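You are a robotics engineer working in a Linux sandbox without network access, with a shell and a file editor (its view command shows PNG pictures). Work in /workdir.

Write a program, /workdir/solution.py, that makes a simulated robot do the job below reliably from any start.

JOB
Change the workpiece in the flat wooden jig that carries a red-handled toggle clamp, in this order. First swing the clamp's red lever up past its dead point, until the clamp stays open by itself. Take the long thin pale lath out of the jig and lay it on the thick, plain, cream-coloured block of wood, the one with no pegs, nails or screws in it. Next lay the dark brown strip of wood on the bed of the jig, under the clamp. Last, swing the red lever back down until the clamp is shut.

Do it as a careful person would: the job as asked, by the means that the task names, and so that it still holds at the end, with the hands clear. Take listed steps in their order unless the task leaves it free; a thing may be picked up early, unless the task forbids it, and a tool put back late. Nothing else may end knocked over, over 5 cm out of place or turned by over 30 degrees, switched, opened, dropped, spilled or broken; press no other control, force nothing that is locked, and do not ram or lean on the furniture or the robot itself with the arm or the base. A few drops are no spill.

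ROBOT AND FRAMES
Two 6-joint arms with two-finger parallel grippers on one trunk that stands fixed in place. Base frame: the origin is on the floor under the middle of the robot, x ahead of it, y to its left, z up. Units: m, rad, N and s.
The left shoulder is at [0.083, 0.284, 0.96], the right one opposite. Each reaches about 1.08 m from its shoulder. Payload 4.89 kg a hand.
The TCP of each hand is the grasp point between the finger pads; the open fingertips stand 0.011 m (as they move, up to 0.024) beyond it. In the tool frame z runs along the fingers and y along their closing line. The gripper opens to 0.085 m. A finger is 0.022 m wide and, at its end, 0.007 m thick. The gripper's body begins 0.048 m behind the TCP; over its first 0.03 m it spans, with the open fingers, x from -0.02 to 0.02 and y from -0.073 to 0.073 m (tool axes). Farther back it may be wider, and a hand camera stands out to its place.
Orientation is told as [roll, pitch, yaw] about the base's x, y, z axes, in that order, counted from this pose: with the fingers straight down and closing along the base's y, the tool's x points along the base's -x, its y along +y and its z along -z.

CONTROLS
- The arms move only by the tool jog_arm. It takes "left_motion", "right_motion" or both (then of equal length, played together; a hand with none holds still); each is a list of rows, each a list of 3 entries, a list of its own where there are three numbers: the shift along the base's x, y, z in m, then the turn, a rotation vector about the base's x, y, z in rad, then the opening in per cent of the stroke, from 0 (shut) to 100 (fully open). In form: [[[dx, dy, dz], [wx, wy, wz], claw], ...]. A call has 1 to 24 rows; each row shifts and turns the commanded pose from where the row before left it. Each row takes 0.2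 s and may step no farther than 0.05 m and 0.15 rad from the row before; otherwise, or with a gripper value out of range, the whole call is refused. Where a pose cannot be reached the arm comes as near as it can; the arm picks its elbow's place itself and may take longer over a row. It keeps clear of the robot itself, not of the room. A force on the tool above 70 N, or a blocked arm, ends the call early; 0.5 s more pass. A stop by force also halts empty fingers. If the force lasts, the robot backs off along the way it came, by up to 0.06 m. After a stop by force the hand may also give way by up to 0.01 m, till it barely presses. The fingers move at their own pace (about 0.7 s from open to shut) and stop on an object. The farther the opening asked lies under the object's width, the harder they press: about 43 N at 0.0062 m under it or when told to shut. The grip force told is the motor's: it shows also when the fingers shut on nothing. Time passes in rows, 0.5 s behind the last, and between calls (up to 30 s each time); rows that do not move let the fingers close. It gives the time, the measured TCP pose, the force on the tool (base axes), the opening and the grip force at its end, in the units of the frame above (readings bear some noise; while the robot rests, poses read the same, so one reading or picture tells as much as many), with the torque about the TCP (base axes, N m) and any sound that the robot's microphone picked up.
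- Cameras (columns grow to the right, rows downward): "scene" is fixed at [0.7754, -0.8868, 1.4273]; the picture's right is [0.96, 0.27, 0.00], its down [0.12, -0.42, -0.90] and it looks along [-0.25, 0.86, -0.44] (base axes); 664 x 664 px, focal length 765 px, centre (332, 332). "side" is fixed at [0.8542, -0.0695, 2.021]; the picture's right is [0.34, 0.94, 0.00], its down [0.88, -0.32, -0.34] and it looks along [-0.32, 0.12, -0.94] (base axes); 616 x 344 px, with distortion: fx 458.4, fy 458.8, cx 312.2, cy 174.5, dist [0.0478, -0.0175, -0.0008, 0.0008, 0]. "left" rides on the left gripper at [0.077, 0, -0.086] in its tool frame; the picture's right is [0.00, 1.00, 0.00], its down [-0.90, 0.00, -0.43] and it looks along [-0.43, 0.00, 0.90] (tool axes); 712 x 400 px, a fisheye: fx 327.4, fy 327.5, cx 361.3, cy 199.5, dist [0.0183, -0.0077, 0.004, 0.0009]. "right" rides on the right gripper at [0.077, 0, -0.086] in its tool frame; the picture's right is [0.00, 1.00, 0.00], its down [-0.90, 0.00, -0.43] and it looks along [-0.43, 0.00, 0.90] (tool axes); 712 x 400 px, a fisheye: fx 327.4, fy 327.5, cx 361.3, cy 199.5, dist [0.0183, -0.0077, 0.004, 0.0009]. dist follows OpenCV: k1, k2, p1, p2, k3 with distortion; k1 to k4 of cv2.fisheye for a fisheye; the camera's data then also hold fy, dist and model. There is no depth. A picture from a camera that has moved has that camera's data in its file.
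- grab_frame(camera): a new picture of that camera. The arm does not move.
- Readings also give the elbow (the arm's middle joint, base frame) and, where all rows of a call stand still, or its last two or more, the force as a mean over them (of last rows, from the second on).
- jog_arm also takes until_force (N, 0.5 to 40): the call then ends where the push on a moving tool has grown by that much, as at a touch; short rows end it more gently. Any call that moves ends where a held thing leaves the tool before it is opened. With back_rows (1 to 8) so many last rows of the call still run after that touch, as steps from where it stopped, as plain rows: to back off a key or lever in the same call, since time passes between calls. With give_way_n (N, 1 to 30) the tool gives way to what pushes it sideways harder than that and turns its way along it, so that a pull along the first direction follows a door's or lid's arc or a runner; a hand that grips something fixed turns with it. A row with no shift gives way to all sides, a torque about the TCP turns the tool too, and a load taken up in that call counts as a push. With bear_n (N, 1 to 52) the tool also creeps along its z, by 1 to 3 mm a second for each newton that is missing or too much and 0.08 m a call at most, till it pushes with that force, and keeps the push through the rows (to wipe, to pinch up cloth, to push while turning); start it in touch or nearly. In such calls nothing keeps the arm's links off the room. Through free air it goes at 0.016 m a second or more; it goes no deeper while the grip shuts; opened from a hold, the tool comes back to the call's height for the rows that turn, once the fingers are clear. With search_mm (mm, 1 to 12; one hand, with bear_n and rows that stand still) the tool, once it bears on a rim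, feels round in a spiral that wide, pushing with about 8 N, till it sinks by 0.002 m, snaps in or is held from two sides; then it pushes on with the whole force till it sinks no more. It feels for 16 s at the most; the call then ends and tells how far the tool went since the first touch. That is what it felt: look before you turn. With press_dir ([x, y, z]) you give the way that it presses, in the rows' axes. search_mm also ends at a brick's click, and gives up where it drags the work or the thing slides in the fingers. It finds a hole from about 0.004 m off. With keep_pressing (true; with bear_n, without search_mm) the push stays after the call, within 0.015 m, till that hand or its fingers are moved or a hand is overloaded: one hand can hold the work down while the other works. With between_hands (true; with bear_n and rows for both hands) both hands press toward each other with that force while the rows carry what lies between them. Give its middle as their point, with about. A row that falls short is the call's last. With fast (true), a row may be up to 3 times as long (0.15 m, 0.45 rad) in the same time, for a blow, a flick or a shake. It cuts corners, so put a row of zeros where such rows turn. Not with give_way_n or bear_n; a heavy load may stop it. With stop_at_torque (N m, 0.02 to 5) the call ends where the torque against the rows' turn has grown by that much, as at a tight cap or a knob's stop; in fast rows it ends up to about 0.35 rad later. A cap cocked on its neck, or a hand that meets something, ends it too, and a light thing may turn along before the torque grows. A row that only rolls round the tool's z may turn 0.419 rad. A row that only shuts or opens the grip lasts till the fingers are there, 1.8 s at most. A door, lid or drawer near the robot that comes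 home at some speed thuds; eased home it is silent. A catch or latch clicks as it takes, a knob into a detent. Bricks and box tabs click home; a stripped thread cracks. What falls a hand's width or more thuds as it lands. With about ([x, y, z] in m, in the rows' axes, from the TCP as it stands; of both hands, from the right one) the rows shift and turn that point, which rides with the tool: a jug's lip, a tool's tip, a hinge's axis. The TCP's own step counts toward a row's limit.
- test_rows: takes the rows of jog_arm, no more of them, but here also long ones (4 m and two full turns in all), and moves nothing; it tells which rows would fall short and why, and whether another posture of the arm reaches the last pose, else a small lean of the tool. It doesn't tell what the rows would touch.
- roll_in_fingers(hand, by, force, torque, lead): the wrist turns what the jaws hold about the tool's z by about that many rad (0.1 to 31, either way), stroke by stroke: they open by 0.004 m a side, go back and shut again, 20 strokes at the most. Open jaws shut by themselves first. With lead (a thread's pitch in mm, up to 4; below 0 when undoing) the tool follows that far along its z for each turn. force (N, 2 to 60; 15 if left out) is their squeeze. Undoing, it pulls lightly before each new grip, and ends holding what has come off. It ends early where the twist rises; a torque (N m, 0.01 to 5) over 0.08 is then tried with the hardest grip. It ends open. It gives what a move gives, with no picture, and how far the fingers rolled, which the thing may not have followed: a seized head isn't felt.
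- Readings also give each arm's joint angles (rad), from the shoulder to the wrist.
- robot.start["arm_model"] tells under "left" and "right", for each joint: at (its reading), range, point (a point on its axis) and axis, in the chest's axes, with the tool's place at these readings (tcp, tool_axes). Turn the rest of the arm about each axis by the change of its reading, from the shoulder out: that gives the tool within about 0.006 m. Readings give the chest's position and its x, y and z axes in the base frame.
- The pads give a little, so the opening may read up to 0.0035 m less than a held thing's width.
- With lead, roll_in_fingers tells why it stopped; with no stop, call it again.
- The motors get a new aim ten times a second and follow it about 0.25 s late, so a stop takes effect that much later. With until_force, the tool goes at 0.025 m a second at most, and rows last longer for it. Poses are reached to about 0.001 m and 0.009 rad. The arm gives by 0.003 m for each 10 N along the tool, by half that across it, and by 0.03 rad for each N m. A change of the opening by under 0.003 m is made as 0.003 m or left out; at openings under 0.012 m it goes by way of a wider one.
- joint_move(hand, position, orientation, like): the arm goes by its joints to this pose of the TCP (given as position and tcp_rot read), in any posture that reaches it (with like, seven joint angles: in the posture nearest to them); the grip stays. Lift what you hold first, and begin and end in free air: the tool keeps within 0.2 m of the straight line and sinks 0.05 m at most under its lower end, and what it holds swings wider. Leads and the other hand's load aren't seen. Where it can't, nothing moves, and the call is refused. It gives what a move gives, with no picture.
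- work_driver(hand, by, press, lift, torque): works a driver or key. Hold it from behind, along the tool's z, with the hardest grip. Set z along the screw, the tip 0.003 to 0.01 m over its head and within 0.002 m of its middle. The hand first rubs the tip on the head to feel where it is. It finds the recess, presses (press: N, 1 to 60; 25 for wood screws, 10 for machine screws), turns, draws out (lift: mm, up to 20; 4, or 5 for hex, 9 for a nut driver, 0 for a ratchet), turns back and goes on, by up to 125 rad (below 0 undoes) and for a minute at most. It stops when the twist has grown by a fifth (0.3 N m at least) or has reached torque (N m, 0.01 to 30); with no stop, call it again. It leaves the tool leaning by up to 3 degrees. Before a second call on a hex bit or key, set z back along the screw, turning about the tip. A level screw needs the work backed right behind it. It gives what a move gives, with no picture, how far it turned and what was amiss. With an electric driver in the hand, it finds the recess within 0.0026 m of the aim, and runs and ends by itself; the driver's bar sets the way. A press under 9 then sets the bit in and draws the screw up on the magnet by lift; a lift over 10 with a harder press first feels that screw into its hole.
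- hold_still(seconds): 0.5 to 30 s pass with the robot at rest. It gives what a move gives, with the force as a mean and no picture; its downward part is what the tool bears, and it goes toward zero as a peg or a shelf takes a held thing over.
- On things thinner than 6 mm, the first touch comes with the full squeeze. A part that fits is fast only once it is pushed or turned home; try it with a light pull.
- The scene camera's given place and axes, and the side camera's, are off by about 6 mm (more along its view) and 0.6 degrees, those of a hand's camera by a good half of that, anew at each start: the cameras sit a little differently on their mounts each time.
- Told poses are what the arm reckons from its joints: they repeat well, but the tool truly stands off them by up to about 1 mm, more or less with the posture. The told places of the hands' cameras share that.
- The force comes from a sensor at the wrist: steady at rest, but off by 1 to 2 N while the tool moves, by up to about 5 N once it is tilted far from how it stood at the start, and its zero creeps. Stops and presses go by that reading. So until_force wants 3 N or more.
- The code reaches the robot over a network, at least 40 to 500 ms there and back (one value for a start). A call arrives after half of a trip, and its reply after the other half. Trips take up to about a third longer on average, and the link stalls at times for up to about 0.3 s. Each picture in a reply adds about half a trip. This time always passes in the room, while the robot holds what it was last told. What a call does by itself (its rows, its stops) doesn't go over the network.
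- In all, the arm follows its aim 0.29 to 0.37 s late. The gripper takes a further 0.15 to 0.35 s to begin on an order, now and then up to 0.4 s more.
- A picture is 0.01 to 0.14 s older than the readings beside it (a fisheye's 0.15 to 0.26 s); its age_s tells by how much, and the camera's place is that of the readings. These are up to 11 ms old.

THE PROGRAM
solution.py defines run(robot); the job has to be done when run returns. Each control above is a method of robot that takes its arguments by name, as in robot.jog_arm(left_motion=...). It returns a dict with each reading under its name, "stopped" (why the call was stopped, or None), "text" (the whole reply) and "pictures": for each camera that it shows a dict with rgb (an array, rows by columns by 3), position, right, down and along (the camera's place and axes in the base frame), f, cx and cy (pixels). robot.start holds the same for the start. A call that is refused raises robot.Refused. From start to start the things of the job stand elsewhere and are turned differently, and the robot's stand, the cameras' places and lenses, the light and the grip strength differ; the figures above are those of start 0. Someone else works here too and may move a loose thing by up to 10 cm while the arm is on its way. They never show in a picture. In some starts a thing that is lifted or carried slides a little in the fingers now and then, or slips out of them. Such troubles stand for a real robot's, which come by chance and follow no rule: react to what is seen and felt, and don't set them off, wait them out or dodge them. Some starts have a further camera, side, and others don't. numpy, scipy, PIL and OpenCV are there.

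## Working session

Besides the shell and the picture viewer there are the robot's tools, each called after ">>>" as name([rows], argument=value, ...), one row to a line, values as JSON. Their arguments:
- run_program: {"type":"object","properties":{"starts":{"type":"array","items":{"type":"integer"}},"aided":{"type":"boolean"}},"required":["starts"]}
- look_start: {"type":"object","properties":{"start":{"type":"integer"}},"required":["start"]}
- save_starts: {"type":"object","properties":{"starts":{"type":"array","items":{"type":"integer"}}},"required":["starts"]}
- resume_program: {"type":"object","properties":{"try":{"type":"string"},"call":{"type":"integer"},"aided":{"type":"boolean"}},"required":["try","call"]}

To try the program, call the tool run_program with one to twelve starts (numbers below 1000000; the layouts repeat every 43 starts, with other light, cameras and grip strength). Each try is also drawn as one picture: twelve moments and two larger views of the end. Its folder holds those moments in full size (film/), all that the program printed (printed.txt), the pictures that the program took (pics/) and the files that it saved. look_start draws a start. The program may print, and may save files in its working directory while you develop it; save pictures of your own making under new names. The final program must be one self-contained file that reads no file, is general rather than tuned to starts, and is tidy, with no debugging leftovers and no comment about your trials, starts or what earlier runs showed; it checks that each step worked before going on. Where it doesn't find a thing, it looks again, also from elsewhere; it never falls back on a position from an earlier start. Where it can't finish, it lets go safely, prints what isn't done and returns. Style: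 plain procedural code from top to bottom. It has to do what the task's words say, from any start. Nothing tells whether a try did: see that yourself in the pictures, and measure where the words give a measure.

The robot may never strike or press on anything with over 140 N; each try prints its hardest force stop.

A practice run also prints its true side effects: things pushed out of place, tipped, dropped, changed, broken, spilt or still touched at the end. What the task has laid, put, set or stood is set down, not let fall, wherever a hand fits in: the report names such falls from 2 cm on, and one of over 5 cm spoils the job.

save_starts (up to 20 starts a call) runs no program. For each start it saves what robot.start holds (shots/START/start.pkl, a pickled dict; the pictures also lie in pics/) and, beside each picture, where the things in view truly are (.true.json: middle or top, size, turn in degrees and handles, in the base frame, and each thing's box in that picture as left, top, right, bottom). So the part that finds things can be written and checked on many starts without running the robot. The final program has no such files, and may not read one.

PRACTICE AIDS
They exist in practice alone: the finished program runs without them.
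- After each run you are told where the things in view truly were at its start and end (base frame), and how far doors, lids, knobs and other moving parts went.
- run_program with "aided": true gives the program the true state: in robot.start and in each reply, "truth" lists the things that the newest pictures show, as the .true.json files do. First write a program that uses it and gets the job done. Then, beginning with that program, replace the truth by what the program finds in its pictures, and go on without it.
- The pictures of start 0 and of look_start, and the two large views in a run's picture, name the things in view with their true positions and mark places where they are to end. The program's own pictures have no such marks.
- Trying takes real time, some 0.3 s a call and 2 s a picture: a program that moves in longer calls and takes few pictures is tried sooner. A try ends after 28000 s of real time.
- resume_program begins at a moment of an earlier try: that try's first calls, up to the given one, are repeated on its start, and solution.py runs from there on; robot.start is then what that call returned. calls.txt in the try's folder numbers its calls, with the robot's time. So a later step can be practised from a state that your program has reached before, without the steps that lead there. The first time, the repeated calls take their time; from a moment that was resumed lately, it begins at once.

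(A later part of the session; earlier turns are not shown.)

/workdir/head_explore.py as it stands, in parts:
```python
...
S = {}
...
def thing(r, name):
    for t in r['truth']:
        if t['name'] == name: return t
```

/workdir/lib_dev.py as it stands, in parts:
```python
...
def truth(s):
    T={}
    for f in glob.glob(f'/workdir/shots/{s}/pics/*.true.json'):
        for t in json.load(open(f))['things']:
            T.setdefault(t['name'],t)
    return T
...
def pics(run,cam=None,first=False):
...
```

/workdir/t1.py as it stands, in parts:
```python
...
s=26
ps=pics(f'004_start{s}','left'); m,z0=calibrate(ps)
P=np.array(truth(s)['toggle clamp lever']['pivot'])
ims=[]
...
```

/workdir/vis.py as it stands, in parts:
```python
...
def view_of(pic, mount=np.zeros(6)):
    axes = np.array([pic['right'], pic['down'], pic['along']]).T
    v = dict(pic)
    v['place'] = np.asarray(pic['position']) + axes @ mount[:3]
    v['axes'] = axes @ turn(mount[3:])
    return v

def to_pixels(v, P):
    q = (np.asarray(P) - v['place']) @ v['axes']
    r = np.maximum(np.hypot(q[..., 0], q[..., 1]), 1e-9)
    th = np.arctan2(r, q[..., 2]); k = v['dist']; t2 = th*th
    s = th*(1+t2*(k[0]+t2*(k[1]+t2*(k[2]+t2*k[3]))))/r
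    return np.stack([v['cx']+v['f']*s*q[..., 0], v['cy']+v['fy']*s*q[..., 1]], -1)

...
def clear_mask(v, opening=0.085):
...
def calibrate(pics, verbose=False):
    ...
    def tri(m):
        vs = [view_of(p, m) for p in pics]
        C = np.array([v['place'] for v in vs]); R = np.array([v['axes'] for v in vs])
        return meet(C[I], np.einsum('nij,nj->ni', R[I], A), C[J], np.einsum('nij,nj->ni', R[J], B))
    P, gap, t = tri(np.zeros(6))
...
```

View /workdir/pics/m.png

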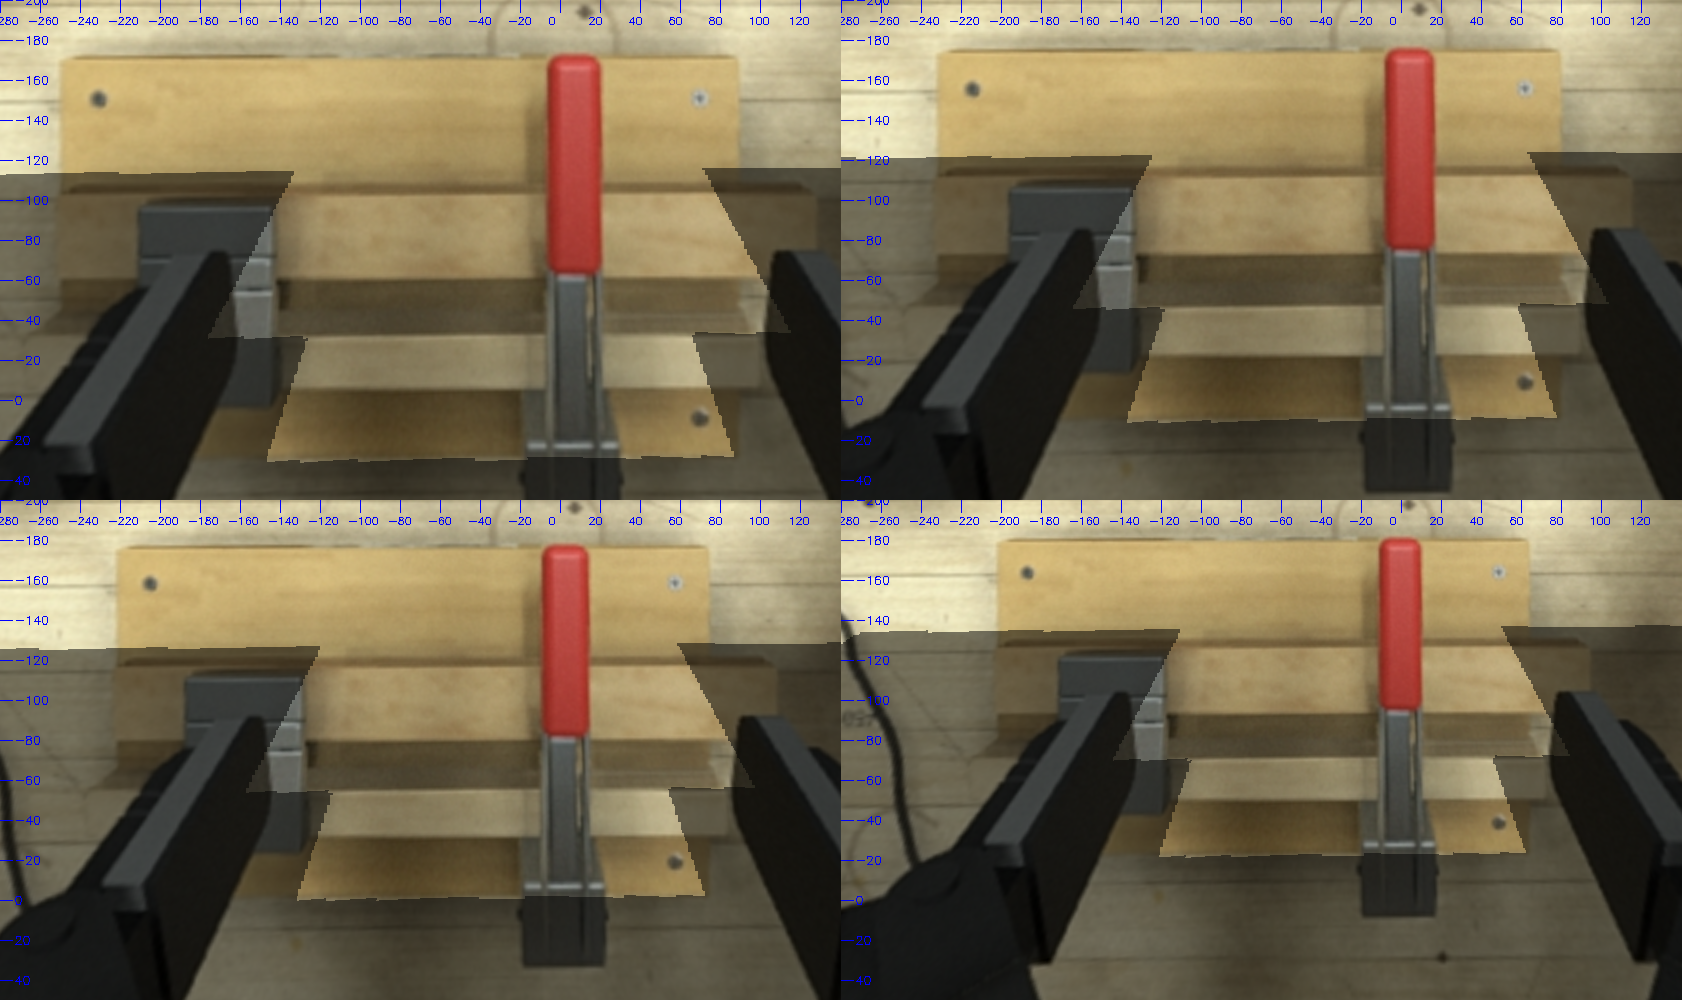

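```bash
cd /workdir && cat >> vis.py <<'EOF'

def prep(pic, mount):
    v = view_of(pic, mount); v['clear'] = clear_mask(v)
    v['log'] = np.log(cv2.GaussianBlur(pic['rgb'].astype(np.float32), (0, 0), 0.7)+8)
    v['log'][~v['clear']] = np.nan
    return v

def sample(v, P):
    px = to_pixels(v, P).astype(np.float32)
    sh = px.shape[:-1]
    px = px.reshape(sh[0], -1, 2)
    return cv2.remap(v['log'], px, None, cv2.INTER_LINEAR, borderValue=(np.nan,)*3).reshape(sh+(3,))

def edge_points(size, at=(0, 0, 0), foot=True, piece=0.045):
    """Pieces of a box's top and foot edges: points, outward normals, and whether they are foot edges."""
    pts, out, low = [], [], []
    for ax in (0, 1):
        n = max(1, round(size[ax]/piece))
        t = ((np.arange(n*6)+0.5)/(n*6)-0.5)*(size[ax]-0.004)
        for side in (-1, 1):
            for z in (0, -size[2])[:1+foot]:
                p = np.zeros((n*6, 3)); p[:, ax] = t; p[:, 1-ax] = side*size[1-ax]/2; p[:, 2] = z
                pts += list(p.reshape(n, 6, 3)+at); out += [side*np.eye(3)[1-ax]]*n; low += [z < 0]*n
    return np.array(pts), np.array(out), np.array(low)

def edge_fit(views, edges, poses, gap):
    pts, out, low = edges
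    R = Rotation.from_euler('ZY', poses[:, 3:5]).as_matrix()
    P = np.einsum('kij,spj->kspi', R, pts)+poses[:, None, None, :3]
    N = np.einsum('kij,sj->ksi', R, out)[:, :, None]
    total, count = 0, 0
    for v in views:
        step = np.linalg.norm((sample(v, P+gap*N)-sample(v, P-gap*N)).mean(2), axis=-1)
        seen = np.isfinite(step) & (~low | (((v['place']-P[:, :, 0])*N[:, :, 0]).sum(-1) > 0))
        total = total+np.where(seen, step/(step+0.15), 0); count = count+seen
    return total, count
EOF
cat > t2.py <<'EOF'
from lib_dev import *
from vis import *
from scipy.optimize import minimize
import pickle
D={}
for s in [0,3,7,13,23,26]:
    for h in ('left','right'):
        ps=pics(f'004_start{s}',h); m,z0=calibrate(ps); D[s,h]=(m,z0)
pickle.dump(D,open('cal.pkl','wb'))
for s in [0,3,7,13,23,26]:
    m,z0=D[s,'left']; V=[prep(p,m) for p in pics(f'004_start{s}','left')]
    T=truth(s); P=np.array(T['toggle clamp lever']['pivot']); P[2]=0
    for name,x0 in (('base',[-.17,.03,-.25,.09,.898]),('fence',[-.047,-.023,-.25,.09,.930]),('guide',[-.11,-.025,-.19,-.13,.948]),('lath',[-.108,-.068,-.24,.12,.918]),('handle',[-.18,-.095,-.011,.011,.974])):
        def f(x,gap):
            e=edge_points((x[1]-x[0],x[3]-x[2],0),foot=False,piece=(x0[1]-x0[0]+x0[3]-x0[2])/8)
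            t,c=edge_fit(V,e,np.array([[P[0]+(x[0]+x[1])/2,P[1]+(x[2]+x[3])/2,x[4],0,0]]),gap)
            return -t.sum()/max(c.sum(),1)
        x=np.array(x0)
        for gap in (0.002,0.001):
            r=minimize(f,x,args=(gap,),method='Nelder-Mead',options=dict(initial_simplex=np.vstack([x,x+np.eye(5)*gap*1.5]),xatol=1e-4,fatol=1e-4)); x=r.x
        print(s,name,np.round(x*1000,1),round(-r.fun,2))
EOF
python3 t2.py | sort -k2,2 -s
cat > t3.py <<'EOF'
from lib_dev import *
from vis import *
import pickle,warnings; warnings.simplefilter('ignore')
D=pickle.load(open('cal.pkl','rb'))
def col(v,c,yaw,L,W):
    a,b=np.meshgrid(np.linspace(-L/2,L/2,30),np.linspace(-W/2,W/2,8)); y=np.radians(yaw)
    P=np.stack([c[0]+a*np.cos(y)-b*np.sin(y),c[1]+a*np.sin(y)+b*np.cos(y),c[2]+0*a],-1)
    return np.nanmedian(sample(v,P).reshape(-1,3),0)
f=lambda d: '%5.2f %5.2f %5.2f'%(d.mean(),d[0]-d[1],d[1]-d[2])
for (s,h),(m,z0) in D.items():
    T=truth(s); P=np.array(T['toggle clamp lever']['pivot'])
    for p in pics(f'004_start{s}',h)[::3]:
        v=prep(p,m); b=col(v,[P[0]-0.1,P[1]-0.1,0.88],0,0.35,0.9)
        o=[]
        for n in ('maple rail','pine lath','walnut offcut'):
            t=T[n]; o.append(f(col(v,t['centre'][:2]+[t['foot_top_z'][1]],t['yaw'],t['size'][0]*.8,t['size'][1]*.6)-b))
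        o.append(f(col(v,[P[0]-0.145,P[1]-0.1,0.898],90,0.2,0.03)-b)); o.append(f(col(v,[P[0]-0.14,P[1],0.98],0,0.06,0.01)-b))
        print('%2d'%s,h[0],f(b),'|',' | '.join(o))
EOF
python3 t3.py
```

```text
0 base [-171.3   28.1 -249.5   88.5  898.9] 0.47
3 base [-169.2   31.2 -250.1   88.5  898. ] 0.48
7 base [-170.5   30.5 -250.3   90.9  895.4] 0.44
13 base [-170.    30.4 -251.3   87.7  898.1] 0.52
23 base [-169.7   31.  -249.6   89.5  897.4] 0.56
26 base [-170.8   29.4 -246.4   90.2  897.9] 0.5
0 fence [ -47.   -22.4 -245.2   88.9  926.7] 0.58
3 fence [ -44.8  -20.  -249.1   98.   926.3] 0.55
7 fence [ -46.1  -20.9 -249.    90.6  924.4] 0.54
13 fence [ -45.1  -20.3 -251.4   88.1  925.5] 0.57
23 fence [ -44.5  -19.3 -249.5   91.8  924.4] 0.58
26 fence [ -46.4  -21.5 -250.3   90.   926.2] 0.62
0 guide [-108.9  -21.9 -190.4 -130.9  941.5] 0.64
3 guide [-108.8  -20.8 -188.5 -130.3  942.8] 0.66
7 guide [-110.6  -20.8 -188.7 -129.3  939.4] 0.61
13 guide [-109.7  -21.9 -189.7 -131.5  943.2] 0.65
23 guide [-108.6  -20.9 -189.3 -130.2  941.8] 0.64
26 guide [-109.7  -23.6 -187.1 -128.4  943.7] 0.53
0 handle [-180.7  -91.2  -11.4   10.   975. ] 0.72
3 handle [-179.8  -91.1  -12.1   11.4  972.4] 0.73
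7 handle [-181.   -92.1  -10.8   11.9  970.3] 0.72
13 handle [-180.7  -92.   -13.1    9.9  972. ] 0.74
23 handle [-181.   -90.9  -10.2   10.8  973.5] 0.71
26 handle [-180.3  -94.   -10.6   10.3  976. ] 0.75
0 lath [-109.8  -70.2 -237.6  118.1  919.2] 0.6
3 lath [-107.4  -67.4 -239.7  120.2  918.2] 0.57
7 lath [-109.1  -68.4 -239.6  119.7  916.9] 0.52
13 lath [-108.7  -68.1 -240.9  118.3  918.5] 0.56
23 lath [-108.   -67.5 -239.9  117.8  917.3] 0.52
26 lath [-109.2  -69.2 -236.8  119.8  918.6] 0.57
 0 l  5.05  0.15  0.30 |  0.21 -0.03 -0.02 | -0.13  0.04  0.12 | -0.65  0.11 -0.00 | -0.15  0.07  0.22 | -0.62  0.98 -0.06
 0 l  4.99  0.19  0.37 |  0.28 -0.08 -0.09 | -0.27  0.03 -0.06 | -0.44  0.05 -0.11 | -0.17  0.02  0.12 |   nan   nan   nan
 0 r  5.21  0.12  0.28 |  0.15 -0.01 -0.02 | -0.82  0.89 -0.03 | -0.60  0.13  0.00 | -0.22  0.08  0.20 | -0.50  0.77  0.02
 0 r  5.19  0.12  0.29 | -0.02 -0.01 -0.01 |   nan   nan   nan | -0.53  0.12 -0.04 | -0.10  0.07  0.17 |   nan   nan   nan
 3 l  5.28  0.10  0.21 |  0.18 -0.06 -0.04 | -0.26  0.07  0.12 | -0.64  0.10 -0.04 | -0.05  0.06  0.17 | -0.57  0.94 -0.08
 3 l  5.43  0.09  0.22 |  0.11 -0.09 -0.13 | -0.21  0.04 -0.03 | -0.43  0.12 -0.03 | -0.14  0.07  0.13 | -0.87  0.91 -0.08
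 3 r  5.40  0.09  0.21 |  0.12 -0.09 -0.05 | -0.11  0.06  0.10 |   nan   nan   nan | -0.13  0.07  0.18 | -0.42  0.57  0.03
 3 r  5.44  0.08  0.21 |  0.08 -0.08 -0.06 | -0.28 -0.05 -0.11 | -0.74  0.16  0.00 | -0.07  0.04  0.15 | -0.56  0.84 -0.03
 7 l  4.91  0.13  0.29 |  0.22 -0.03 -0.03 | -0.27  0.07  0.10 | -0.55  0.07 -0.08 | -0.04  0.06  0.18 | -0.57  0.94 -0.09
 7 l  4.92  0.15  0.29 |  0.17 -0.05 -0.03 | -0.27 -0.02 -0.03 | -0.66  0.04 -0.09 | -0.19  0.04  0.15 | -0.96  0.84 -0.10
 7 r  5.11  0.11  0.24 |  0.17 -0.02 -0.02 | -0.09  0.05  0.11 | -0.49  0.10 -0.04 | -0.12  0.07  0.19 | -0.54  0.81 -0.04
 7 r  5.02  0.11  0.25 |  0.13 -0.03 -0.02 | -0.28 -0.08 -0.14 | -0.44  0.09 -0.06 | -0.07  0.05  0.15 | -0.52  0.77 -0.01
13 l  5.18  0.12  0.23 |  0.18 -0.08 -0.04 | -0.24  0.06  0.12 | -0.67  0.11 -0.02 | -0.05  0.05  0.17 | -0.55  0.92 -0.08
13 l  5.16  0.12  0.22 |  0.19 -0.08 -0.05 | -0.21  0.01 -0.01 | -0.52  0.09 -0.04 | -0.12  0.05  0.16 | -0.87  0.86 -0.07
13 r  5.34  0.06  0.17 |  0.15 -0.06 -0.04 | -0.06  0.04  0.10 | -0.51  0.13 -0.00 | -0.11  0.06  0.18 | -0.50  0.73  0.00
13 r  5.24  0.07  0.17 |  0.19 -0.08 -0.05 | -0.24 -0.10 -0.09 | -0.45  0.11 -0.01 | -0.05  0.04  0.15 | -0.48  0.81 -0.03
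23 l  5.04  0.07  0.25 |  0.15 -0.01 -0.01 | -0.20  0.08  0.12 | -0.70  0.13 -0.02 | -0.11  0.07  0.20 | -0.91  1.00 -0.03
23 l  4.99  0.10  0.26 |  0.17 -0.05 -0.03 | -0.35 -0.11 -0.15 | -0.65  0.08 -0.06 | -0.27  0.06  0.19 | -0.57  0.85 -0.11
23 r  5.02  0.12  0.26 |  0.19 -0.03 -0.03 | -0.08  0.04  0.09 | -0.53  0.11 -0.03 | -0.08  0.06  0.18 | -0.40  0.59 -0.02
23 r  5.01  0.09  0.25 |  0.15 -0.00 -0.01 | -0.38  0.06  0.03 | -0.51  0.12 -0.04 | -0.03  0.07  0.17 | -0.53  0.88 -0.09
26 l  5.21  0.07  0.23 |  0.23 -0.02 -0.01 | -0.45 -0.08 -0.16 | -0.43  0.11 -0.04 | -0.04  0.09  0.20 | -0.52  0.98 -0.08
26 l  5.12  0.10  0.29 |  0.24 -0.05 -0.07 | -0.17  0.03  0.05 | -0.37  0.05 -0.14 | -0.06  0.04  0.11 | -0.48  0.78 -0.19
26 r  5.15  0.06  0.19 |  0.07 -0.01 -0.01 | -0.59  0.83  0.01 | -0.54  0.12 -0.02 | -0.11  0.07  0.19 | -0.61  0.92 -0.06
26 r  5.15  0.09  0.26 |  0.03 -0.04 -0.06 | -0.16  0.10 -0.01 | -0.34  0.07 -0.12 | -0.06  0.04  0.12 | -0.43  0.87 -0.18
```

```bash
cd /workdir && cat > part1.py <<'EOF'
"""Change the workpiece in the toggle-clamp jig: open, lath onto the block, strip in, shut."""
import itertools
from types import SimpleNamespace

import cv2
import numpy as np
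from scipy.optimize import least_squares
from scipy.spatial.transform import Rotation

# Loose things: length, width and height, and the colour relative to the bench top
# as log ratios (brightness, red over green, green over blue) with their leeway.
LATH = SimpleNamespace(name="lath", size=(0.36, 0.04, 0.02),
                       tint=(-0.12, 0.05, 0.09), leeway=(0.3, 0.1, 0.14))
STRIP = SimpleNamespace(name="strip", size=(0.239, 0.032, 0.022),
                        tint=(-0.65, 0.11, -0.05), leeway=(0.4, 0.14, 0.16))
BLOCK = SimpleNamespace(name="block", size=(0.28, 0.08, 0.035),
                        tint=(0.14, -0.04, -0.04), leeway=(0.25, 0.1, 0.12))
HANDLE = SimpleNamespace(name="handle", size=(0.09, 0.022, 0.016),
                         tint=(-0.6, 0.85, -0.05), leeway=(0.8, 0.45, 0.4))

# The jig's own frame: the origin is on the bench under the lever's pivot, and x runs
# from the shut handle toward the pivot. A part is (x0, x1, y0, y1, height of its top).
BASE = (-0.17, 0.03, -0.25, 0.09, 0.018)
FENCE = (-0.045, -0.02, -0.25, 0.09, 0.046)
GUIDE = (-0.11, -0.021, -0.19, -0.13, 0.062)
GRIP = (-0.181, -0.091, -0.011, 0.011, 0.094)
PIVOT = np.array([0.0, 0.0, 0.076])
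HANDLE_MIDDLE = np.array([-0.136, 0.0, 0.015])    # from the pivot, with the clamp shut
LEVER_OPEN = np.radians(80)

# The hand, in the tool frame.
DOWN = np.diag([-1.0, 1.0, -1.0])
CAMERA_AT = np.array([0.077, 0.0, -0.086])
CAMERA_AXES = np.array([[0, 1, 0], [-0.902, 0, -0.431], [-0.431, 0, 0.902]]).T
STROKE = 0.085
UP = np.array([0.0, 0.0, 1.0])


# ---------------------------------------------------------------- geometry

def turn(x=0.0, y=0.0, z=0.0):
    return Rotation.from_rotvec([x, y, z]).as_matrix()


def heading(yaw):
    return np.array([np.cos(yaw), np.sin(yaw), 0.0])


def off_line(yaw, other):
    """The smaller signed angle from the line with direction `other` to the one with `yaw`."""
    return (yaw - other + np.pi / 2) % np.pi - np.pi / 2


def from_frame(pose, points):
    """Base-frame places of points given in a pose's frame; a pose is x, y, z, yaw, pitch."""
    return pose[:3] + np.asarray(points) @ (turn(z=pose[3]) @ turn(y=pose[4])).T


def into_frame(pose, points):
    return (np.asarray(points) - pose[:3]) @ turn(z=pose[3]) @ turn(y=pose[4])


# ---------------------------------------------------------------- hand cameras

def mounted(picture, mount):
    """The picture with its camera's place and axes, corrected by the mount's error."""
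    axes = np.array([picture["right"], picture["down"], picture["along"]]).T
    return dict(picture, place=picture["position"] + axes @ mount[:3],
                axes=axes @ turn(*mount[3:]))


def lens(view, angle):
    """The fisheye's picture radius, in focal lengths, over the angle from its axis."""
    return np.polyval([*view["dist"][::-1], 1.0], angle * angle)


def to_pixels(view, points):
    q = (points - view["place"]) @ view["axes"]
    across = np.maximum(np.hypot(q[..., 0], q[..., 1]), 1e-9)
    angle = np.arctan2(across, q[..., 2])
    scale = angle * lens(view, angle) / across
    return np.stack([view["cx"] + view["f"] * scale * q[..., 0],
                     view["cy"] + view["fy"] * scale * q[..., 1]], -1).astype(np.float32)


def clear_pixels(view, opening, held):
    """Where the picture shows the room, and not the fingers or the thing they hold."""
    row, column = np.indices(view["rgb"].shape[:2])
    a, b = (column - view["cx"]) / view["f"], (row - view["cy"]) / view["fy"]
    radius = np.maximum(np.hypot(a, b), 1e-9)
    angle = radius / lens(view, radius)
    rays = np.stack([a / radius * np.sin(angle), b / radius * np.sin(angle), np.cos(angle)], -1)
    rays = rays @ CAMERA_AXES.T
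    clear = angle < 1.04
    for face in (0.016, -0.016):
        way = (face - CAMERA_AT[0]) / np.minimum(rays[..., 0], -1e-6)
        y, z = np.abs(way * rays[..., 1]), CAMERA_AT[2] + way * rays[..., 2]
        clear &= ~((z < 0.035 - 0.13 * opening) & (y < 0.1)
                   & ((y > opening / 2 - 0.009) | (z < -0.03)))
    if held:
        clear &= np.abs(rays[..., 1]) * 0.09 > (opening / 2 + 0.009) * rays[..., 2]
    return clear


def make_view(picture, mount, opening=STROKE, held=False):
    """Adds the log colours relative to the bench top, NaN where the room is hidden."""
    view = mounted(picture, mount)
    clear = clear_pixels(view, opening, held)
    log = np.log(cv2.GaussianBlur(picture["rgb"].astype(np.float32), (0, 0), 0.7) + 8)
    wood = clear & (log[..., 0] > log[..., 1]) & (log[..., 1] > log[..., 2] + 0.08)
    log -= np.median(log[wood if wood.any() else clear], axis=0)
    log[~clear] = np.nan
    return dict(view, log=log)


def sample(view, points):
    """The view's log colours at base-frame points, an array of three or more dimensions."""
    pixels = to_pixels(view, points).reshape(len(points), -1, 2)
    colours = cv2.remap(view["log"], pixels, None, cv2.INTER_LINEAR, borderValue=(np.nan,) * 3)
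    return colours.reshape(points.shape)


def level_grid(middle, half, z, step):
    x, y = (middle[i] + np.arange(-half[i], half[i], step) for i in (0, 1))
    return np.stack(np.meshgrid(x, y, [z], indexing="ij"), -1)[:, :, 0]


def mean_seen(values, axis):
    """The mean of what isn't NaN, and zero where all is."""
    return np.nansum(values, axis) / np.maximum(np.isfinite(values).sum(axis), 1)


def features(picture, z):
    """Bearings in the camera's axes, and descriptors, of the picture's spots as seen from above."""
    view = make_view(picture, np.zeros(6))
    step = 0.001
    grid = level_grid(view["place"], (0.36, 0.42), z, step)
    top = sample(view, grid).mean(-1)
    seen = cv2.erode(np.isfinite(top).astype(np.uint8), np.ones((15, 15)))
    grey = np.clip(170 + 130 * np.nan_to_num(top), 0, 255).astype(np.uint8)
    sift = cv2.SIFT_create(nfeatures=2500, contrastThreshold=0.008, edgeThreshold=7, sigma=2.2)
    spots = [cv2.KeyPoint(*k.pt, k.size, 0, 0, k.octave)
             for k in {k.pt: k for k in sift.detect(grey, seen)}.values()]
    spots, descriptors = sift.compute(grey, spots)
    rays = grid[0, 0] + step * np.array([[k.pt[1], k.pt[0], 0] for k in spots]) - view["place"]
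    return rays @ view["axes"] / np.linalg.norm(rays, axis=1)[:, None], descriptors


def calibrate(pictures):
    """The mount error that makes a hand camera's pictures agree, and the bench's height.

    Returns None if the pictures share too few spots."""
    level = np.mean([p["position"][2] for p in pictures]) - 0.35
    found = [features(p, level) for p in pictures]
    matches = [(i, j, found[i][0][best.queryIdx], found[j][0][best.trainIdx])
               for i, j in itertools.combinations(range(len(pictures)), 2)
               for best, second in cv2.BFMatcher().knnMatch(found[i][1], found[j][1], k=2)
               if best.distance < 0.8 * second.distance]
    if not matches:
        return None
    first, other, ray_a, ray_b = map(np.array, zip(*matches))

    def crossings(mount):
        views = [mounted(p, mount) for p in pictures]
        places, axes = np.array([v["place"] for v in views]), np.array([v["axes"] for v in views])
        a, b = np.einsum("nij,nj->ni", axes[first], ray_a), np.einsum("nij,nj->ni", axes[other], ray_b)
        normal, between = np.cross(a, b), places[other] - places[first]
        sine = np.maximum(np.linalg.norm(normal, axis=1), 1e-6)
        way = (np.cross(between, b) * normal).sum(1) / sine ** 2
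        return (between * normal).sum(1) / sine, way, places[first, 2] + way * a[:, 2]

    gap, way, _ = crossings(np.zeros(6))
    keep = (np.abs(gap) < 0.025) & (way > 0.15) & (way < 0.7)
    usual = np.array([0.004] * 3 + [0.007] * 3)
    error = np.zeros(6)
    for loss in ("soft_l1", "cauchy"):
        error = least_squares(lambda e: np.r_[crossings(e * usual)[0][keep] / way[keep] / 0.002, e],
                              error, loss=loss).x
    gap, _, z = crossings(error * usual)
    z = z[keep & (np.abs(gap) < 0.0015)]
    if len(z) < 60:
        return None
    commonest = z[np.argmax((np.abs(z[:, None] - z) < 0.003).sum(1))]
    return error * usual, np.median(z[np.abs(z - commonest) < 0.005])


# ---------------------------------------------------------------- finding things
# A thing's pose is that of the middle of its top face, with x along its length.

def tint_mismatch(colours, thing):
    """From 0 for the thing's own colour to 1 for quite another."""
    red, green, blue = np.moveaxis(colours, -1, 0)
    tint = np.stack([(red + green + blue) / 3, red - green, green - blue], -1)
    square = (((tint - thing.tint) / thing.leeway) ** 2).sum(-1)
    return square / (1 + square)


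def rough_poses(views, thing, middle, half, z, count=4):
    """The likeliest poses at which a plain top face of the thing's size and colour lies at z."""
    step = 0.0025
    grid = level_grid(middle, half, z, step)
    layers = []
    for view in views:
        top = sample(view, grid)
        dx, dy = (cv2.Sobel(top, -1, *order, scale=1 / 8) for order in ((0, 1), (1, 0)))
        xx, yy, xy = (dx * dx).sum(-1), (dy * dy).sum(-1), (dx * dy).sum(-1)
        square = xx + yy + 1e-9
        edge = np.sqrt(square) / (np.sqrt(square) + 0.04)
        layers.append([edge * (xx - yy) / square, edge * 2 * xy / square,
                       1 - 0.5 * edge - 0.6 * tint_mismatch(top, thing)])
    cosine, sine, plain = mean_seen(np.array(layers), 0).astype(np.float32)

    length, width = thing.size[:2]
    n = int(np.hypot(length, width) / 2 / step) + 2
    x, y = (np.indices((2 * n + 1, 2 * n + 1)) - n) * step
    yaws = np.arange(0, np.pi, min(0.012 / length, 0.1))
    scores = []
    for yaw in yaws:
        along = np.abs(x * np.cos(yaw) + y * np.sin(yaw)) - length / 2
        across = np.abs(y * np.cos(yaw) - x * np.sin(yaw)) - width / 2
        ends, sides = (np.abs(along) < step) & (across < 0), (np.abs(across) < step) & (along < 0)
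        inside = (along < -2 * step) & (across < -2 * step)
        outline = 0.3 * ends / ends.sum() - 0.7 * sides / sides.sum()
        aligned = cosine * np.cos(2 * yaw) + sine * np.sin(2 * yaw)
        scores.append(sum(cv2.filter2D(layer, cv2.CV_32F, kernel, borderType=cv2.BORDER_CONSTANT)
                          for layer, kernel in ((aligned, outline), (plain, inside / inside.sum()))))
    best, best_yaw = np.max(scores, 0), yaws[np.argmax(scores, 0)]
    poses = []
    for _ in range(count):
        cell = np.unravel_index(np.argmax(best), best.shape)
        poses.append(np.array([*grid[cell], best_yaw[cell], 0.0]))
        best[np.linalg.norm(grid - grid[cell], axis=-1) < 0.015] = -np.inf
    return poses


def box_edges(size, top=(0, 0, 0)):
    """Short pieces of a box's top and foot edges: points, outward normal, is foot, weight."""
    pieces = []
    for axis, side, drop in itertools.product((0, 1), (-1, 1), {0, size[2]}):
        count = max(1, round(size[axis] / 0.045))
        points = np.zeros((count * 6, 3))
        points[:, axis] = np.linspace(-0.5, 0.5, count * 6) * (size[axis] - 0.008)
        points[:, 1 - axis] = side * size[1 - axis] / 2
        points[:, 2] = -drop
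        weight = (0.5 if drop else 1.0) / np.sqrt(count)
        pieces += [(piece + top, side * np.eye(3)[1 - axis], drop > 0, weight)
                   for piece in points.reshape(count, 6, 3)]
    return pieces


def edge_scores(views, edges, poses, gap=0.0012):
    """For each pose, from 0 to 1, how well the edges fall on steps of colour in the views."""
    points, normals, foot, weight = map(np.array, zip(*edges))
    turns = Rotation.from_euler("ZY", poses[:, 3:]).as_matrix().transpose(0, 2, 1)
    points = points @ turns[:, None] + poses[:, None, None, :3]
    normals = (normals @ turns)[:, :, None]
    steps = []
    for view in views:
        step = sample(view, points + gap * normals) - sample(view, points - gap * normals)
        step = np.linalg.norm(step.mean(2), axis=-1)
        step[foot & (((view["place"] - points) * normals).sum(-1)[..., 0] < 0)] = np.nan
        steps.append(step / (step + 0.15))
    steps = np.array(steps)
    weight = weight * (np.isfinite(steps).any(0) | ~foot)
    return (mean_seen(steps, 0) * weight).sum(1) / weight.sum(1)


def fit_edges(views, edges, pose, tilted=False):
    """Shifts and turns the pose to where its edges fit best; `tilted` frees height and pitch."""
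    radius = max(np.linalg.norm(piece[0][0, :2]) for piece in edges)
    free = (-1, 0, 1)
    moves = np.array(list(itertools.product(free, free, *[free if tilted else (0,)], free,
                                            *[free if tilted else (0,)]))) / [1, 1, 1, radius, radius]
    for stride, gap in ((0.003, 0.003), (0.0015, 0.002), (0.0006, 0.0012)):
        for _ in range(8):
            poses = pose + stride * moves
            best = np.argmax(edge_scores(views, edges, poses, gap))
            pose = poses[best]
            if not moves[best].any():
                break
    return pose


def likeness(views, thing, pose):
    """How much the views look like the thing at this pose: its edges, less any wrong colour."""
    face = from_frame(pose, level_grid((0, 0), np.multiply(thing.size, 0.4), 0, 0.005))
    wrong = np.array([tint_mismatch(sample(view, face), thing) for view in views])
    wrong = np.median(wrong[np.isfinite(wrong)]) if np.isfinite(wrong).any() else 1.0
    return edge_scores(views, box_edges(thing.size), pose[None])[0] - 0.3 * wrong


def find_thing(views, thing, middle, half, floors):
    """The best pose of the thing in that area, lying at one of these heights, and its likeness."""
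    edges = box_edges(thing.size)
    poses = [fit_edges(views, edges, rough) for floor in floors
             for rough in rough_poses(views, thing, middle, half, floor + thing.size[2])]
    scores = [likeness(views, thing, pose) for pose in poses]
    return poses[np.argmax(scores)], max(scores)


def find_jig(views, middle, half, bench):
    """The jig's frame, from its shut red handle and the edges of its parts, and their fit."""
    edges = [piece for x0, x1, y0, y1, top in (BASE, FENCE, GUIDE, GRIP)
             for piece in box_edges((x1 - x0, y1 - y0, 0), ((x0 + x1) / 2, (y0 + y1) / 2, top))]
    frames = []
    for handle in rough_poses(views, HANDLE, middle, half, bench + GRIP[4], count=2):
        handle = fit_edges(views, box_edges((*HANDLE.size[:2], 0)), handle)
        for yaw in (handle[3], handle[3] - np.pi):
            yaws = yaw + np.arange(-0.1, 0.1, 0.01)
            rough = np.array([[*(handle[:2] - HANDLE_MIDDLE[0] * heading(a)[:2]), bench, a, 0.0]
                              for a in yaws])
            rough = rough[np.argmax(edge_scores(views, edges, rough, 0.003))]
            frames.append(fit_edges(views, edges, rough))
    scores = edge_scores(views, edges, np.array(frames))
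    return frames[np.argmax(scores)], scores.max()


def lever_angle(views, jig):
    """The angle at which the handle's outline covers red in every view, or None."""
    angles = np.radians(np.arange(-4, 88, 0.5))
    corners = np.array(list(itertools.product((-0.5, 0.5), repeat=3))) * HANDLE.size + HANDLE_MIDDLE
    cover = np.ones(len(angles))
    for view in views:
        red = view["log"][..., 0] - view["log"][..., 1] > 0.3
        for i, angle in enumerate(angles):
            pixels = to_pixels(view, from_frame(jig, PIVOT + corners @ turn(y=angle).T))
            outline = cv2.fillConvexPoly(np.zeros(red.shape, np.uint8),
                                         np.int32(16 * cv2.convexHull(pixels)), 1, shift=4)
            cover[i] *= red[outline > 0].sum() / max(outline.sum(), 1)
    return angles[np.argmax(cover)] if cover.max() > 0.5 ** len(views) else None
EOF
cat > t4.py <<'EOF'
from lib_dev import *
import part1 as S, time, pickle
def err(p,t): 
    return '%5.1f %5.1f %5.1f°'%(1000*(p[0]-t['centre'][0]),1000*(p[1]-t['centre'][1]),np.degrees(S.off_line(p[3],np.radians(t['yaw']))))
D={}
for s in [0,3,7,13,23,26]:
    T=truth(s); P=np.array(T['toggle clamp lever']['pivot'])
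    for h in ('left','right'):
        t0=time.time()
        ps=pics(f'004_start{s}',h); m,z=S.calibrate(ps); D[s,h]=(m,z); V=[S.make_view(p,m) for p in ps]; t1=time.time()
        J,sc=S.find_jig(V,(0.65,0.1),(0.25,0.4),z); t2=time.time()
        a=S.lever_angle(V[:2],J)
        o='%2d %s z%.4f'%(s,h[0],z)+' jig %5.1f %5.1f %5.1f° %.2f'%(*(1000*(J-np.r_[P,0,0])[:2]),np.degrees(J[3]),sc)+' lev %s'%(a if a is None else round(np.degrees(a),1))
        for th,n,fl in ((S.LATH,'pine lath',z+.018),(S.BLOCK,'maple rail',z),(S.STRIP,'walnut offcut',z)):
            p,sc=S.find_thing(V,th,(0.68,0.05),(0.35,0.65),[fl]); o+=' | '+err(p,T[n])+' %.2f'%sc
        print(o,'t %.1f %.1f %.1f'%(t1-t0,t2-t1,time.time()-t2))
pickle.dump(D,open('cal.pkl','wb'))
EOF
python3 t4.py
```

```text
 0 l z0.8810 jig  -1.8  -0.9  -0.2° 0.53 lev 1.5 |  -1.6  50.5   0.5° 0.46 |  -2.6   1.4  -0.1° 0.51 |  -0.5  -0.9   0.6° 0.74 t 2.4 0.4 3.8
 0 r z0.8804 jig -328.6  35.9 181.4° 0.24 lev None | -87.1 -10.5  -0.4° 0.22 |  -1.4  -0.5   0.2° 0.52 |  -3.9  -2.5  -0.1° 0.57 t 2.1 0.5 4.3
 3 l z0.8804 jig   0.5  -0.4  -0.2° 0.58 lev -1.5 |   0.6  -0.6  -0.0° 0.44 |   0.4   0.9  -0.1° 0.60 |   0.5  -0.7   0.3° 0.66 t 2.0 0.4 3.8
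 3 r z0.8797 jig   1.4  -1.4  -0.2° 0.39 lev 0.0 |   0.0  -1.0   0.0° 0.47 |   0.8  -0.1   0.1° 0.49 |   1.4 -22.8   0.3° 0.47 t 1.8 0.5 4.0
 7 l z0.8795 jig  -1.1   0.7   0.0° 0.55 lev -2.0 |  -1.0  -0.0  -0.0° 0.39 |  -1.1   0.9   0.2° 0.60 |  -0.5   0.5  -0.2° 0.64 t 1.9 0.4 3.8
 7 r z0.8798 jig  -1.1   1.4  -0.2° 0.42 lev 1.5 |  -1.5   0.9   0.0° 0.46 |  -2.1  -0.0  -0.0° 0.60 |  -0.6   0.7  -0.2° 0.63 t 1.9 0.6 3.9
13 l z0.8817 jig  -0.5  -1.6  -0.0° 0.57 lev -1.5 |  -0.6  -1.9  -0.0° 0.42 |   0.1  -1.0   0.1° 0.48 |   0.4  -2.1   0.3° 0.74 t 1.6 0.4 3.9
13 r z0.8795 jig  -0.5   0.5  -0.0° 0.43 lev -0.5 |  -0.9  -0.0   0.2° 0.45 |  -0.1  -0.4   0.1° 0.56 |  -0.5  -0.5   0.0° 0.65 t 1.8 0.5 4.0
23 l z0.8804 jig  -0.4   0.3   0.3° 0.60 lev -1.0 |   0.0  -0.0   0.0° 0.37 |   1.0   0.1  -0.1° 0.63 |   0.4  -0.0   0.2° 0.71 t 2.1 0.4 3.8
23 r z0.8797 jig  -0.4   0.5  -0.2° 0.39 lev 1.5 |   1.9  -0.6  -0.0° 0.40 |   0.1   0.4  -0.2° 0.58 |   0.1   0.4  -0.1° 0.59 t 1.9 0.5 4.2
26 l z0.8810 jig  -1.4   0.4   0.2° 0.56 lev -1.0 |  -1.0  -0.0   0.2° 0.44 |  -0.5  -0.0  -0.0° 0.66 |  -1.1  -1.0  -0.0° 0.63 t 1.8 0.4 3.9
26 r z0.8803 jig  -0.3  -0.9  -0.3° 0.43 lev 1.0 |  -1.0  -1.5  -0.0° 0.41 |  -1.5  -0.6  -0.1° 0.57 |  -0.2  -0.4  -0.3° 0.68 t 2.0 0.5 4.1
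```

```bash
cd /workdir && python3 - <<'EOF'
s=open('part1.py').read()
a=s.index('def edge_scores'); b=s.index('def find_jig')
s=s[:a]+'''def edge_scores(views, edges, poses, gap=0.0012, thing=None):
    """For each pose, from 0 to 1, how well the edges fall on steps of colour in the views.

    With a thing, a top edge counts only as far as it has that thing's colour on its inside."""
    points, normals, foot, weight = map(np.array, zip(*edges))
    turns = Rotation.from_euler("ZY", poses[:, 3:]).as_matrix().transpose(0, 2, 1)
    points = points @ turns[:, None] + poses[:, None, None, :3]
    normals = (normals @ turns)[:, :, None]
    steps = []
    for view in views:
        step = sample(view, points + gap * normals) - sample(view, points - gap * normals)
        step = np.linalg.norm(step.mean(2), axis=-1)
        step /= step + 0.15
        if thing:
            inside = sample(view, points[:, :, 1::3] - 0.005 * normals).mean(2)
            step *= np.where(foot, 0.8, 1 - tint_mismatch(inside, thing) ** 2)
        step[foot & (((view["place"] - points) * normals).sum(-1)[..., 0] < 0)] = np.nan
        steps.append(step)
    steps = np.array(steps)
    weight = weight * (np.isfinite(steps).any(0) | ~foot)
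    return (mean_seen(steps, 0) * weight).sum(1) / weight.sum(1)


def fit_edges(views, edges, pose, thing=None, tilted=False):
    """Shifts and turns the pose to where its edges fit best; `tilted` frees height and pitch."""
    radius = max(np.linalg.norm(piece[0][0, :2]) for piece in edges)
    free = (-1, 0, 1)
    rise = free if tilted else (0,)
    moves = np.array(list(itertools.product(free, free, rise, free, rise))) / [1, 1, 1, radius, radius]
    for stride, gap in ((0.003, 0.003), (0.0015, 0.002), (0.0006, 0.0012)):
        for _ in range(8):
            poses = pose + stride * moves
            best = np.argmax(edge_scores(views, edges, poses, gap, thing))
            pose = poses[best]
            if not moves[best].any():
                break
    return pose


def fit_thing(views, thing, pose, tilted=False):
    """The best pose of the thing near this one, or along its length from it, and its likeness."""
    edges = box_edges(thing.size)
    pose = fit_edges(views, edges, pose, thing, tilted)
    slid = np.tile(pose, (81, 1))
    slid[:, :3] = from_frame(pose, np.outer(np.linspace(-0.1, 0.1, 81), (1, 0, 0)))
    pose = slid[np.argmax(edge_scores(views, edges, slid, 0.002, thing))]
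    pose = fit_edges(views, edges, pose, thing, tilted)
    return pose, likeness(views, thing, pose)


def likeness(views, thing, pose):
    """How much the views look like the thing at this pose: its edges, less any wrong colour."""
    face = from_frame(pose, level_grid((0, 0), np.multiply(thing.size, 0.4), 0, 0.005))
    wrong = np.array([tint_mismatch(sample(view, face), thing) for view in views])
    wrong = np.median(wrong[np.isfinite(wrong)]) if np.isfinite(wrong).any() else 1.0
    return edge_scores(views, box_edges(thing.size), pose[None], thing=thing)[0] - 0.2 * wrong


def find_thing(views, thing, middle, half, floors):
    """The best pose of the thing in that area, lying at one of these heights, and its likeness."""
    fits = [fit_thing(views, thing, rough) for floor in floors
            for rough in rough_poses(views, thing, middle, half, floor + thing.size[2])]
    return max(fits, key=lambda fit: fit[1])


'''+s[b:]
open('part1.py','w').write(s)
EOF
cat > t5.py <<'EOF'
from lib_dev import *
import part1 as S, time, pickle
def err(p,t): 
    return '%5.1f %5.1f %4.1f°'%(1000*(p[0]-t['centre'][0]),1000*(p[1]-t['centre'][1]),np.degrees(S.off_line(p[3],np.radians(t['yaw']))))
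D=pickle.load(open('cal.pkl','rb'))
for s in [0,3,7,13,23,26]:
    T=truth(s); P=np.array(T['toggle clamp lever']['pivot'])
    VV={h:[S.make_view(p,D[s,h][0]) for p in pics(f'004_start{s}',h)] for h in ('left','right')}; z=D[s,'left'][1]
    for h,V in (('l',VV['left']),('b',VV['left']+VV['right']),('2',[VV['left'][0],VV['left'][3]])):
        o='%2d %s'%(s,h); t0=time.time()
        for th,n,fl in ((S.LATH,'pine lath',z+.018),(S.BLOCK,'maple rail',z),(S.STRIP,'walnut offcut',z)):
            f=[S.fit_thing(V,th,r) for r in S.rough_poses(V,th,(0.68,0.05),(0.35,0.65),fl+th.size[2],count=6)]
            p,sc=max(f,key=lambda f:f[1]); sec=max([b for a,b in f if abs(S.into_frame(p,a[:3])[1])>0.01 or abs(S.into_frame(p,a[:3])[0])>0.2]+[0])
            o+=' | '+err(p,T[n])+' %.2f/%.2f'%(sc,sec)
        print(o,'t %.1f'%(time.time()-t0))
EOF
python3 t5.py
```

```text
 0 l |  -1.9  -0.5 -0.1° 0.34/0.26 |  -2.0   1.5 -0.1° 0.47/0.00 |  -0.8  -1.3  0.6° 0.70/0.00 t 5.0
 0 b |  -1.8  -0.4 -0.0° 0.37/0.16 |  -2.2   0.0 -0.1° 0.46/0.00 |  -4.7  -1.7  0.5° 0.55/0.00 t 6.4
 0 2 | -253.2 382.4 -0.1° 0.25/0.22 |  -2.0   1.5 -0.1° 0.46/0.00 |  -0.8  -1.3  0.6° 0.71/0.00 t 3.9
 3 l |   0.6  -0.2 -0.2° 0.37/0.00 |   0.6   0.9 -0.0° 0.48/0.00 |   0.5  -0.5  0.4° 0.61/0.40 t 4.9
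 3 b |   0.0  -0.6 -0.0° 0.37/0.00 |   0.6   0.0 -0.0° 0.44/0.00 |   0.9  -0.5  0.6° 0.59/0.00 t 6.4
 3 2 |   0.0   0.6  0.0° 0.38/0.22 |   0.7   0.6  0.1° 0.46/0.00 |   0.6  -0.6  0.3° 0.61/0.30 t 3.7
 7 l |  -1.0   0.5 -0.0° 0.32/0.02 |  -0.9   0.8  0.2° 0.56/0.00 |  -0.5   0.5 -0.2° 0.54/0.33 t 5.0
 7 b |  -0.9   0.4 -0.0° 0.35/0.11 |  -1.9   0.4 -0.0° 0.55/0.00 |  -0.4   0.3 -0.2° 0.55/0.00 t 6.5
 7 2 |  -1.0   0.9  0.2° 0.30/0.18 |  -0.8   0.5 -0.0° 0.56/0.00 |  -0.3   0.6 -0.2° 0.59/0.00 t 3.9
13 l |  -0.7  -1.8 -0.0° 0.35/0.15 |  -0.0  -1.0  0.1° 0.42/0.00 |   0.1  -2.3  0.2° 0.65/0.36 t 4.8
13 b |  -1.0  -1.4 -0.0° 0.35/0.15 |  -0.2  -1.0  0.1° 0.45/0.00 |   0.1  -2.4  0.3° 0.61/0.00 t 6.0
13 2 |  -1.0  -1.6 -0.0° 0.41/0.21 |   0.1  -1.3  0.1° 0.48/0.00 |   0.1  -2.4  0.2° 0.68/0.00 t 3.7
23 l |   0.0   0.6  0.0° 0.30/0.07 |   0.8   0.1 -0.2° 0.58/0.00 |   0.4  -0.4  0.2° 0.63/0.30 t 4.8
23 b |   0.5   0.6 -0.0° 0.31/0.17 |   0.4   0.1 -0.2° 0.53/0.00 |   0.3  -0.3 -0.1° 0.59/0.00 t 6.5
23 2 |   0.6  -0.0  0.0° 0.31/0.20 |   1.0   0.2 -0.2° 0.61/0.00 |   0.3  -0.3  0.1° 0.67/0.31 t 4.2
26 l |  -1.0  -0.0  0.2° 0.35/0.18 |  -0.2  -0.0 -0.1° 0.61/0.00 |  -0.7  -0.5  0.1° 0.54/0.00 t 4.9
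26 b |  -1.6  -0.6  0.0° 0.35/0.20 |  -1.6  -0.3  0.1° 0.52/0.00 |  -0.6  -0.7 -0.0° 0.57/0.00 t 6.2
26 2 |  -1.2  16.9  0.4° 0.27/0.15 |  -0.2  -0.0 -0.1° 0.61/0.00 |  -1.0  -0.6 -0.0° 0.58/0.00 t 3.9
```

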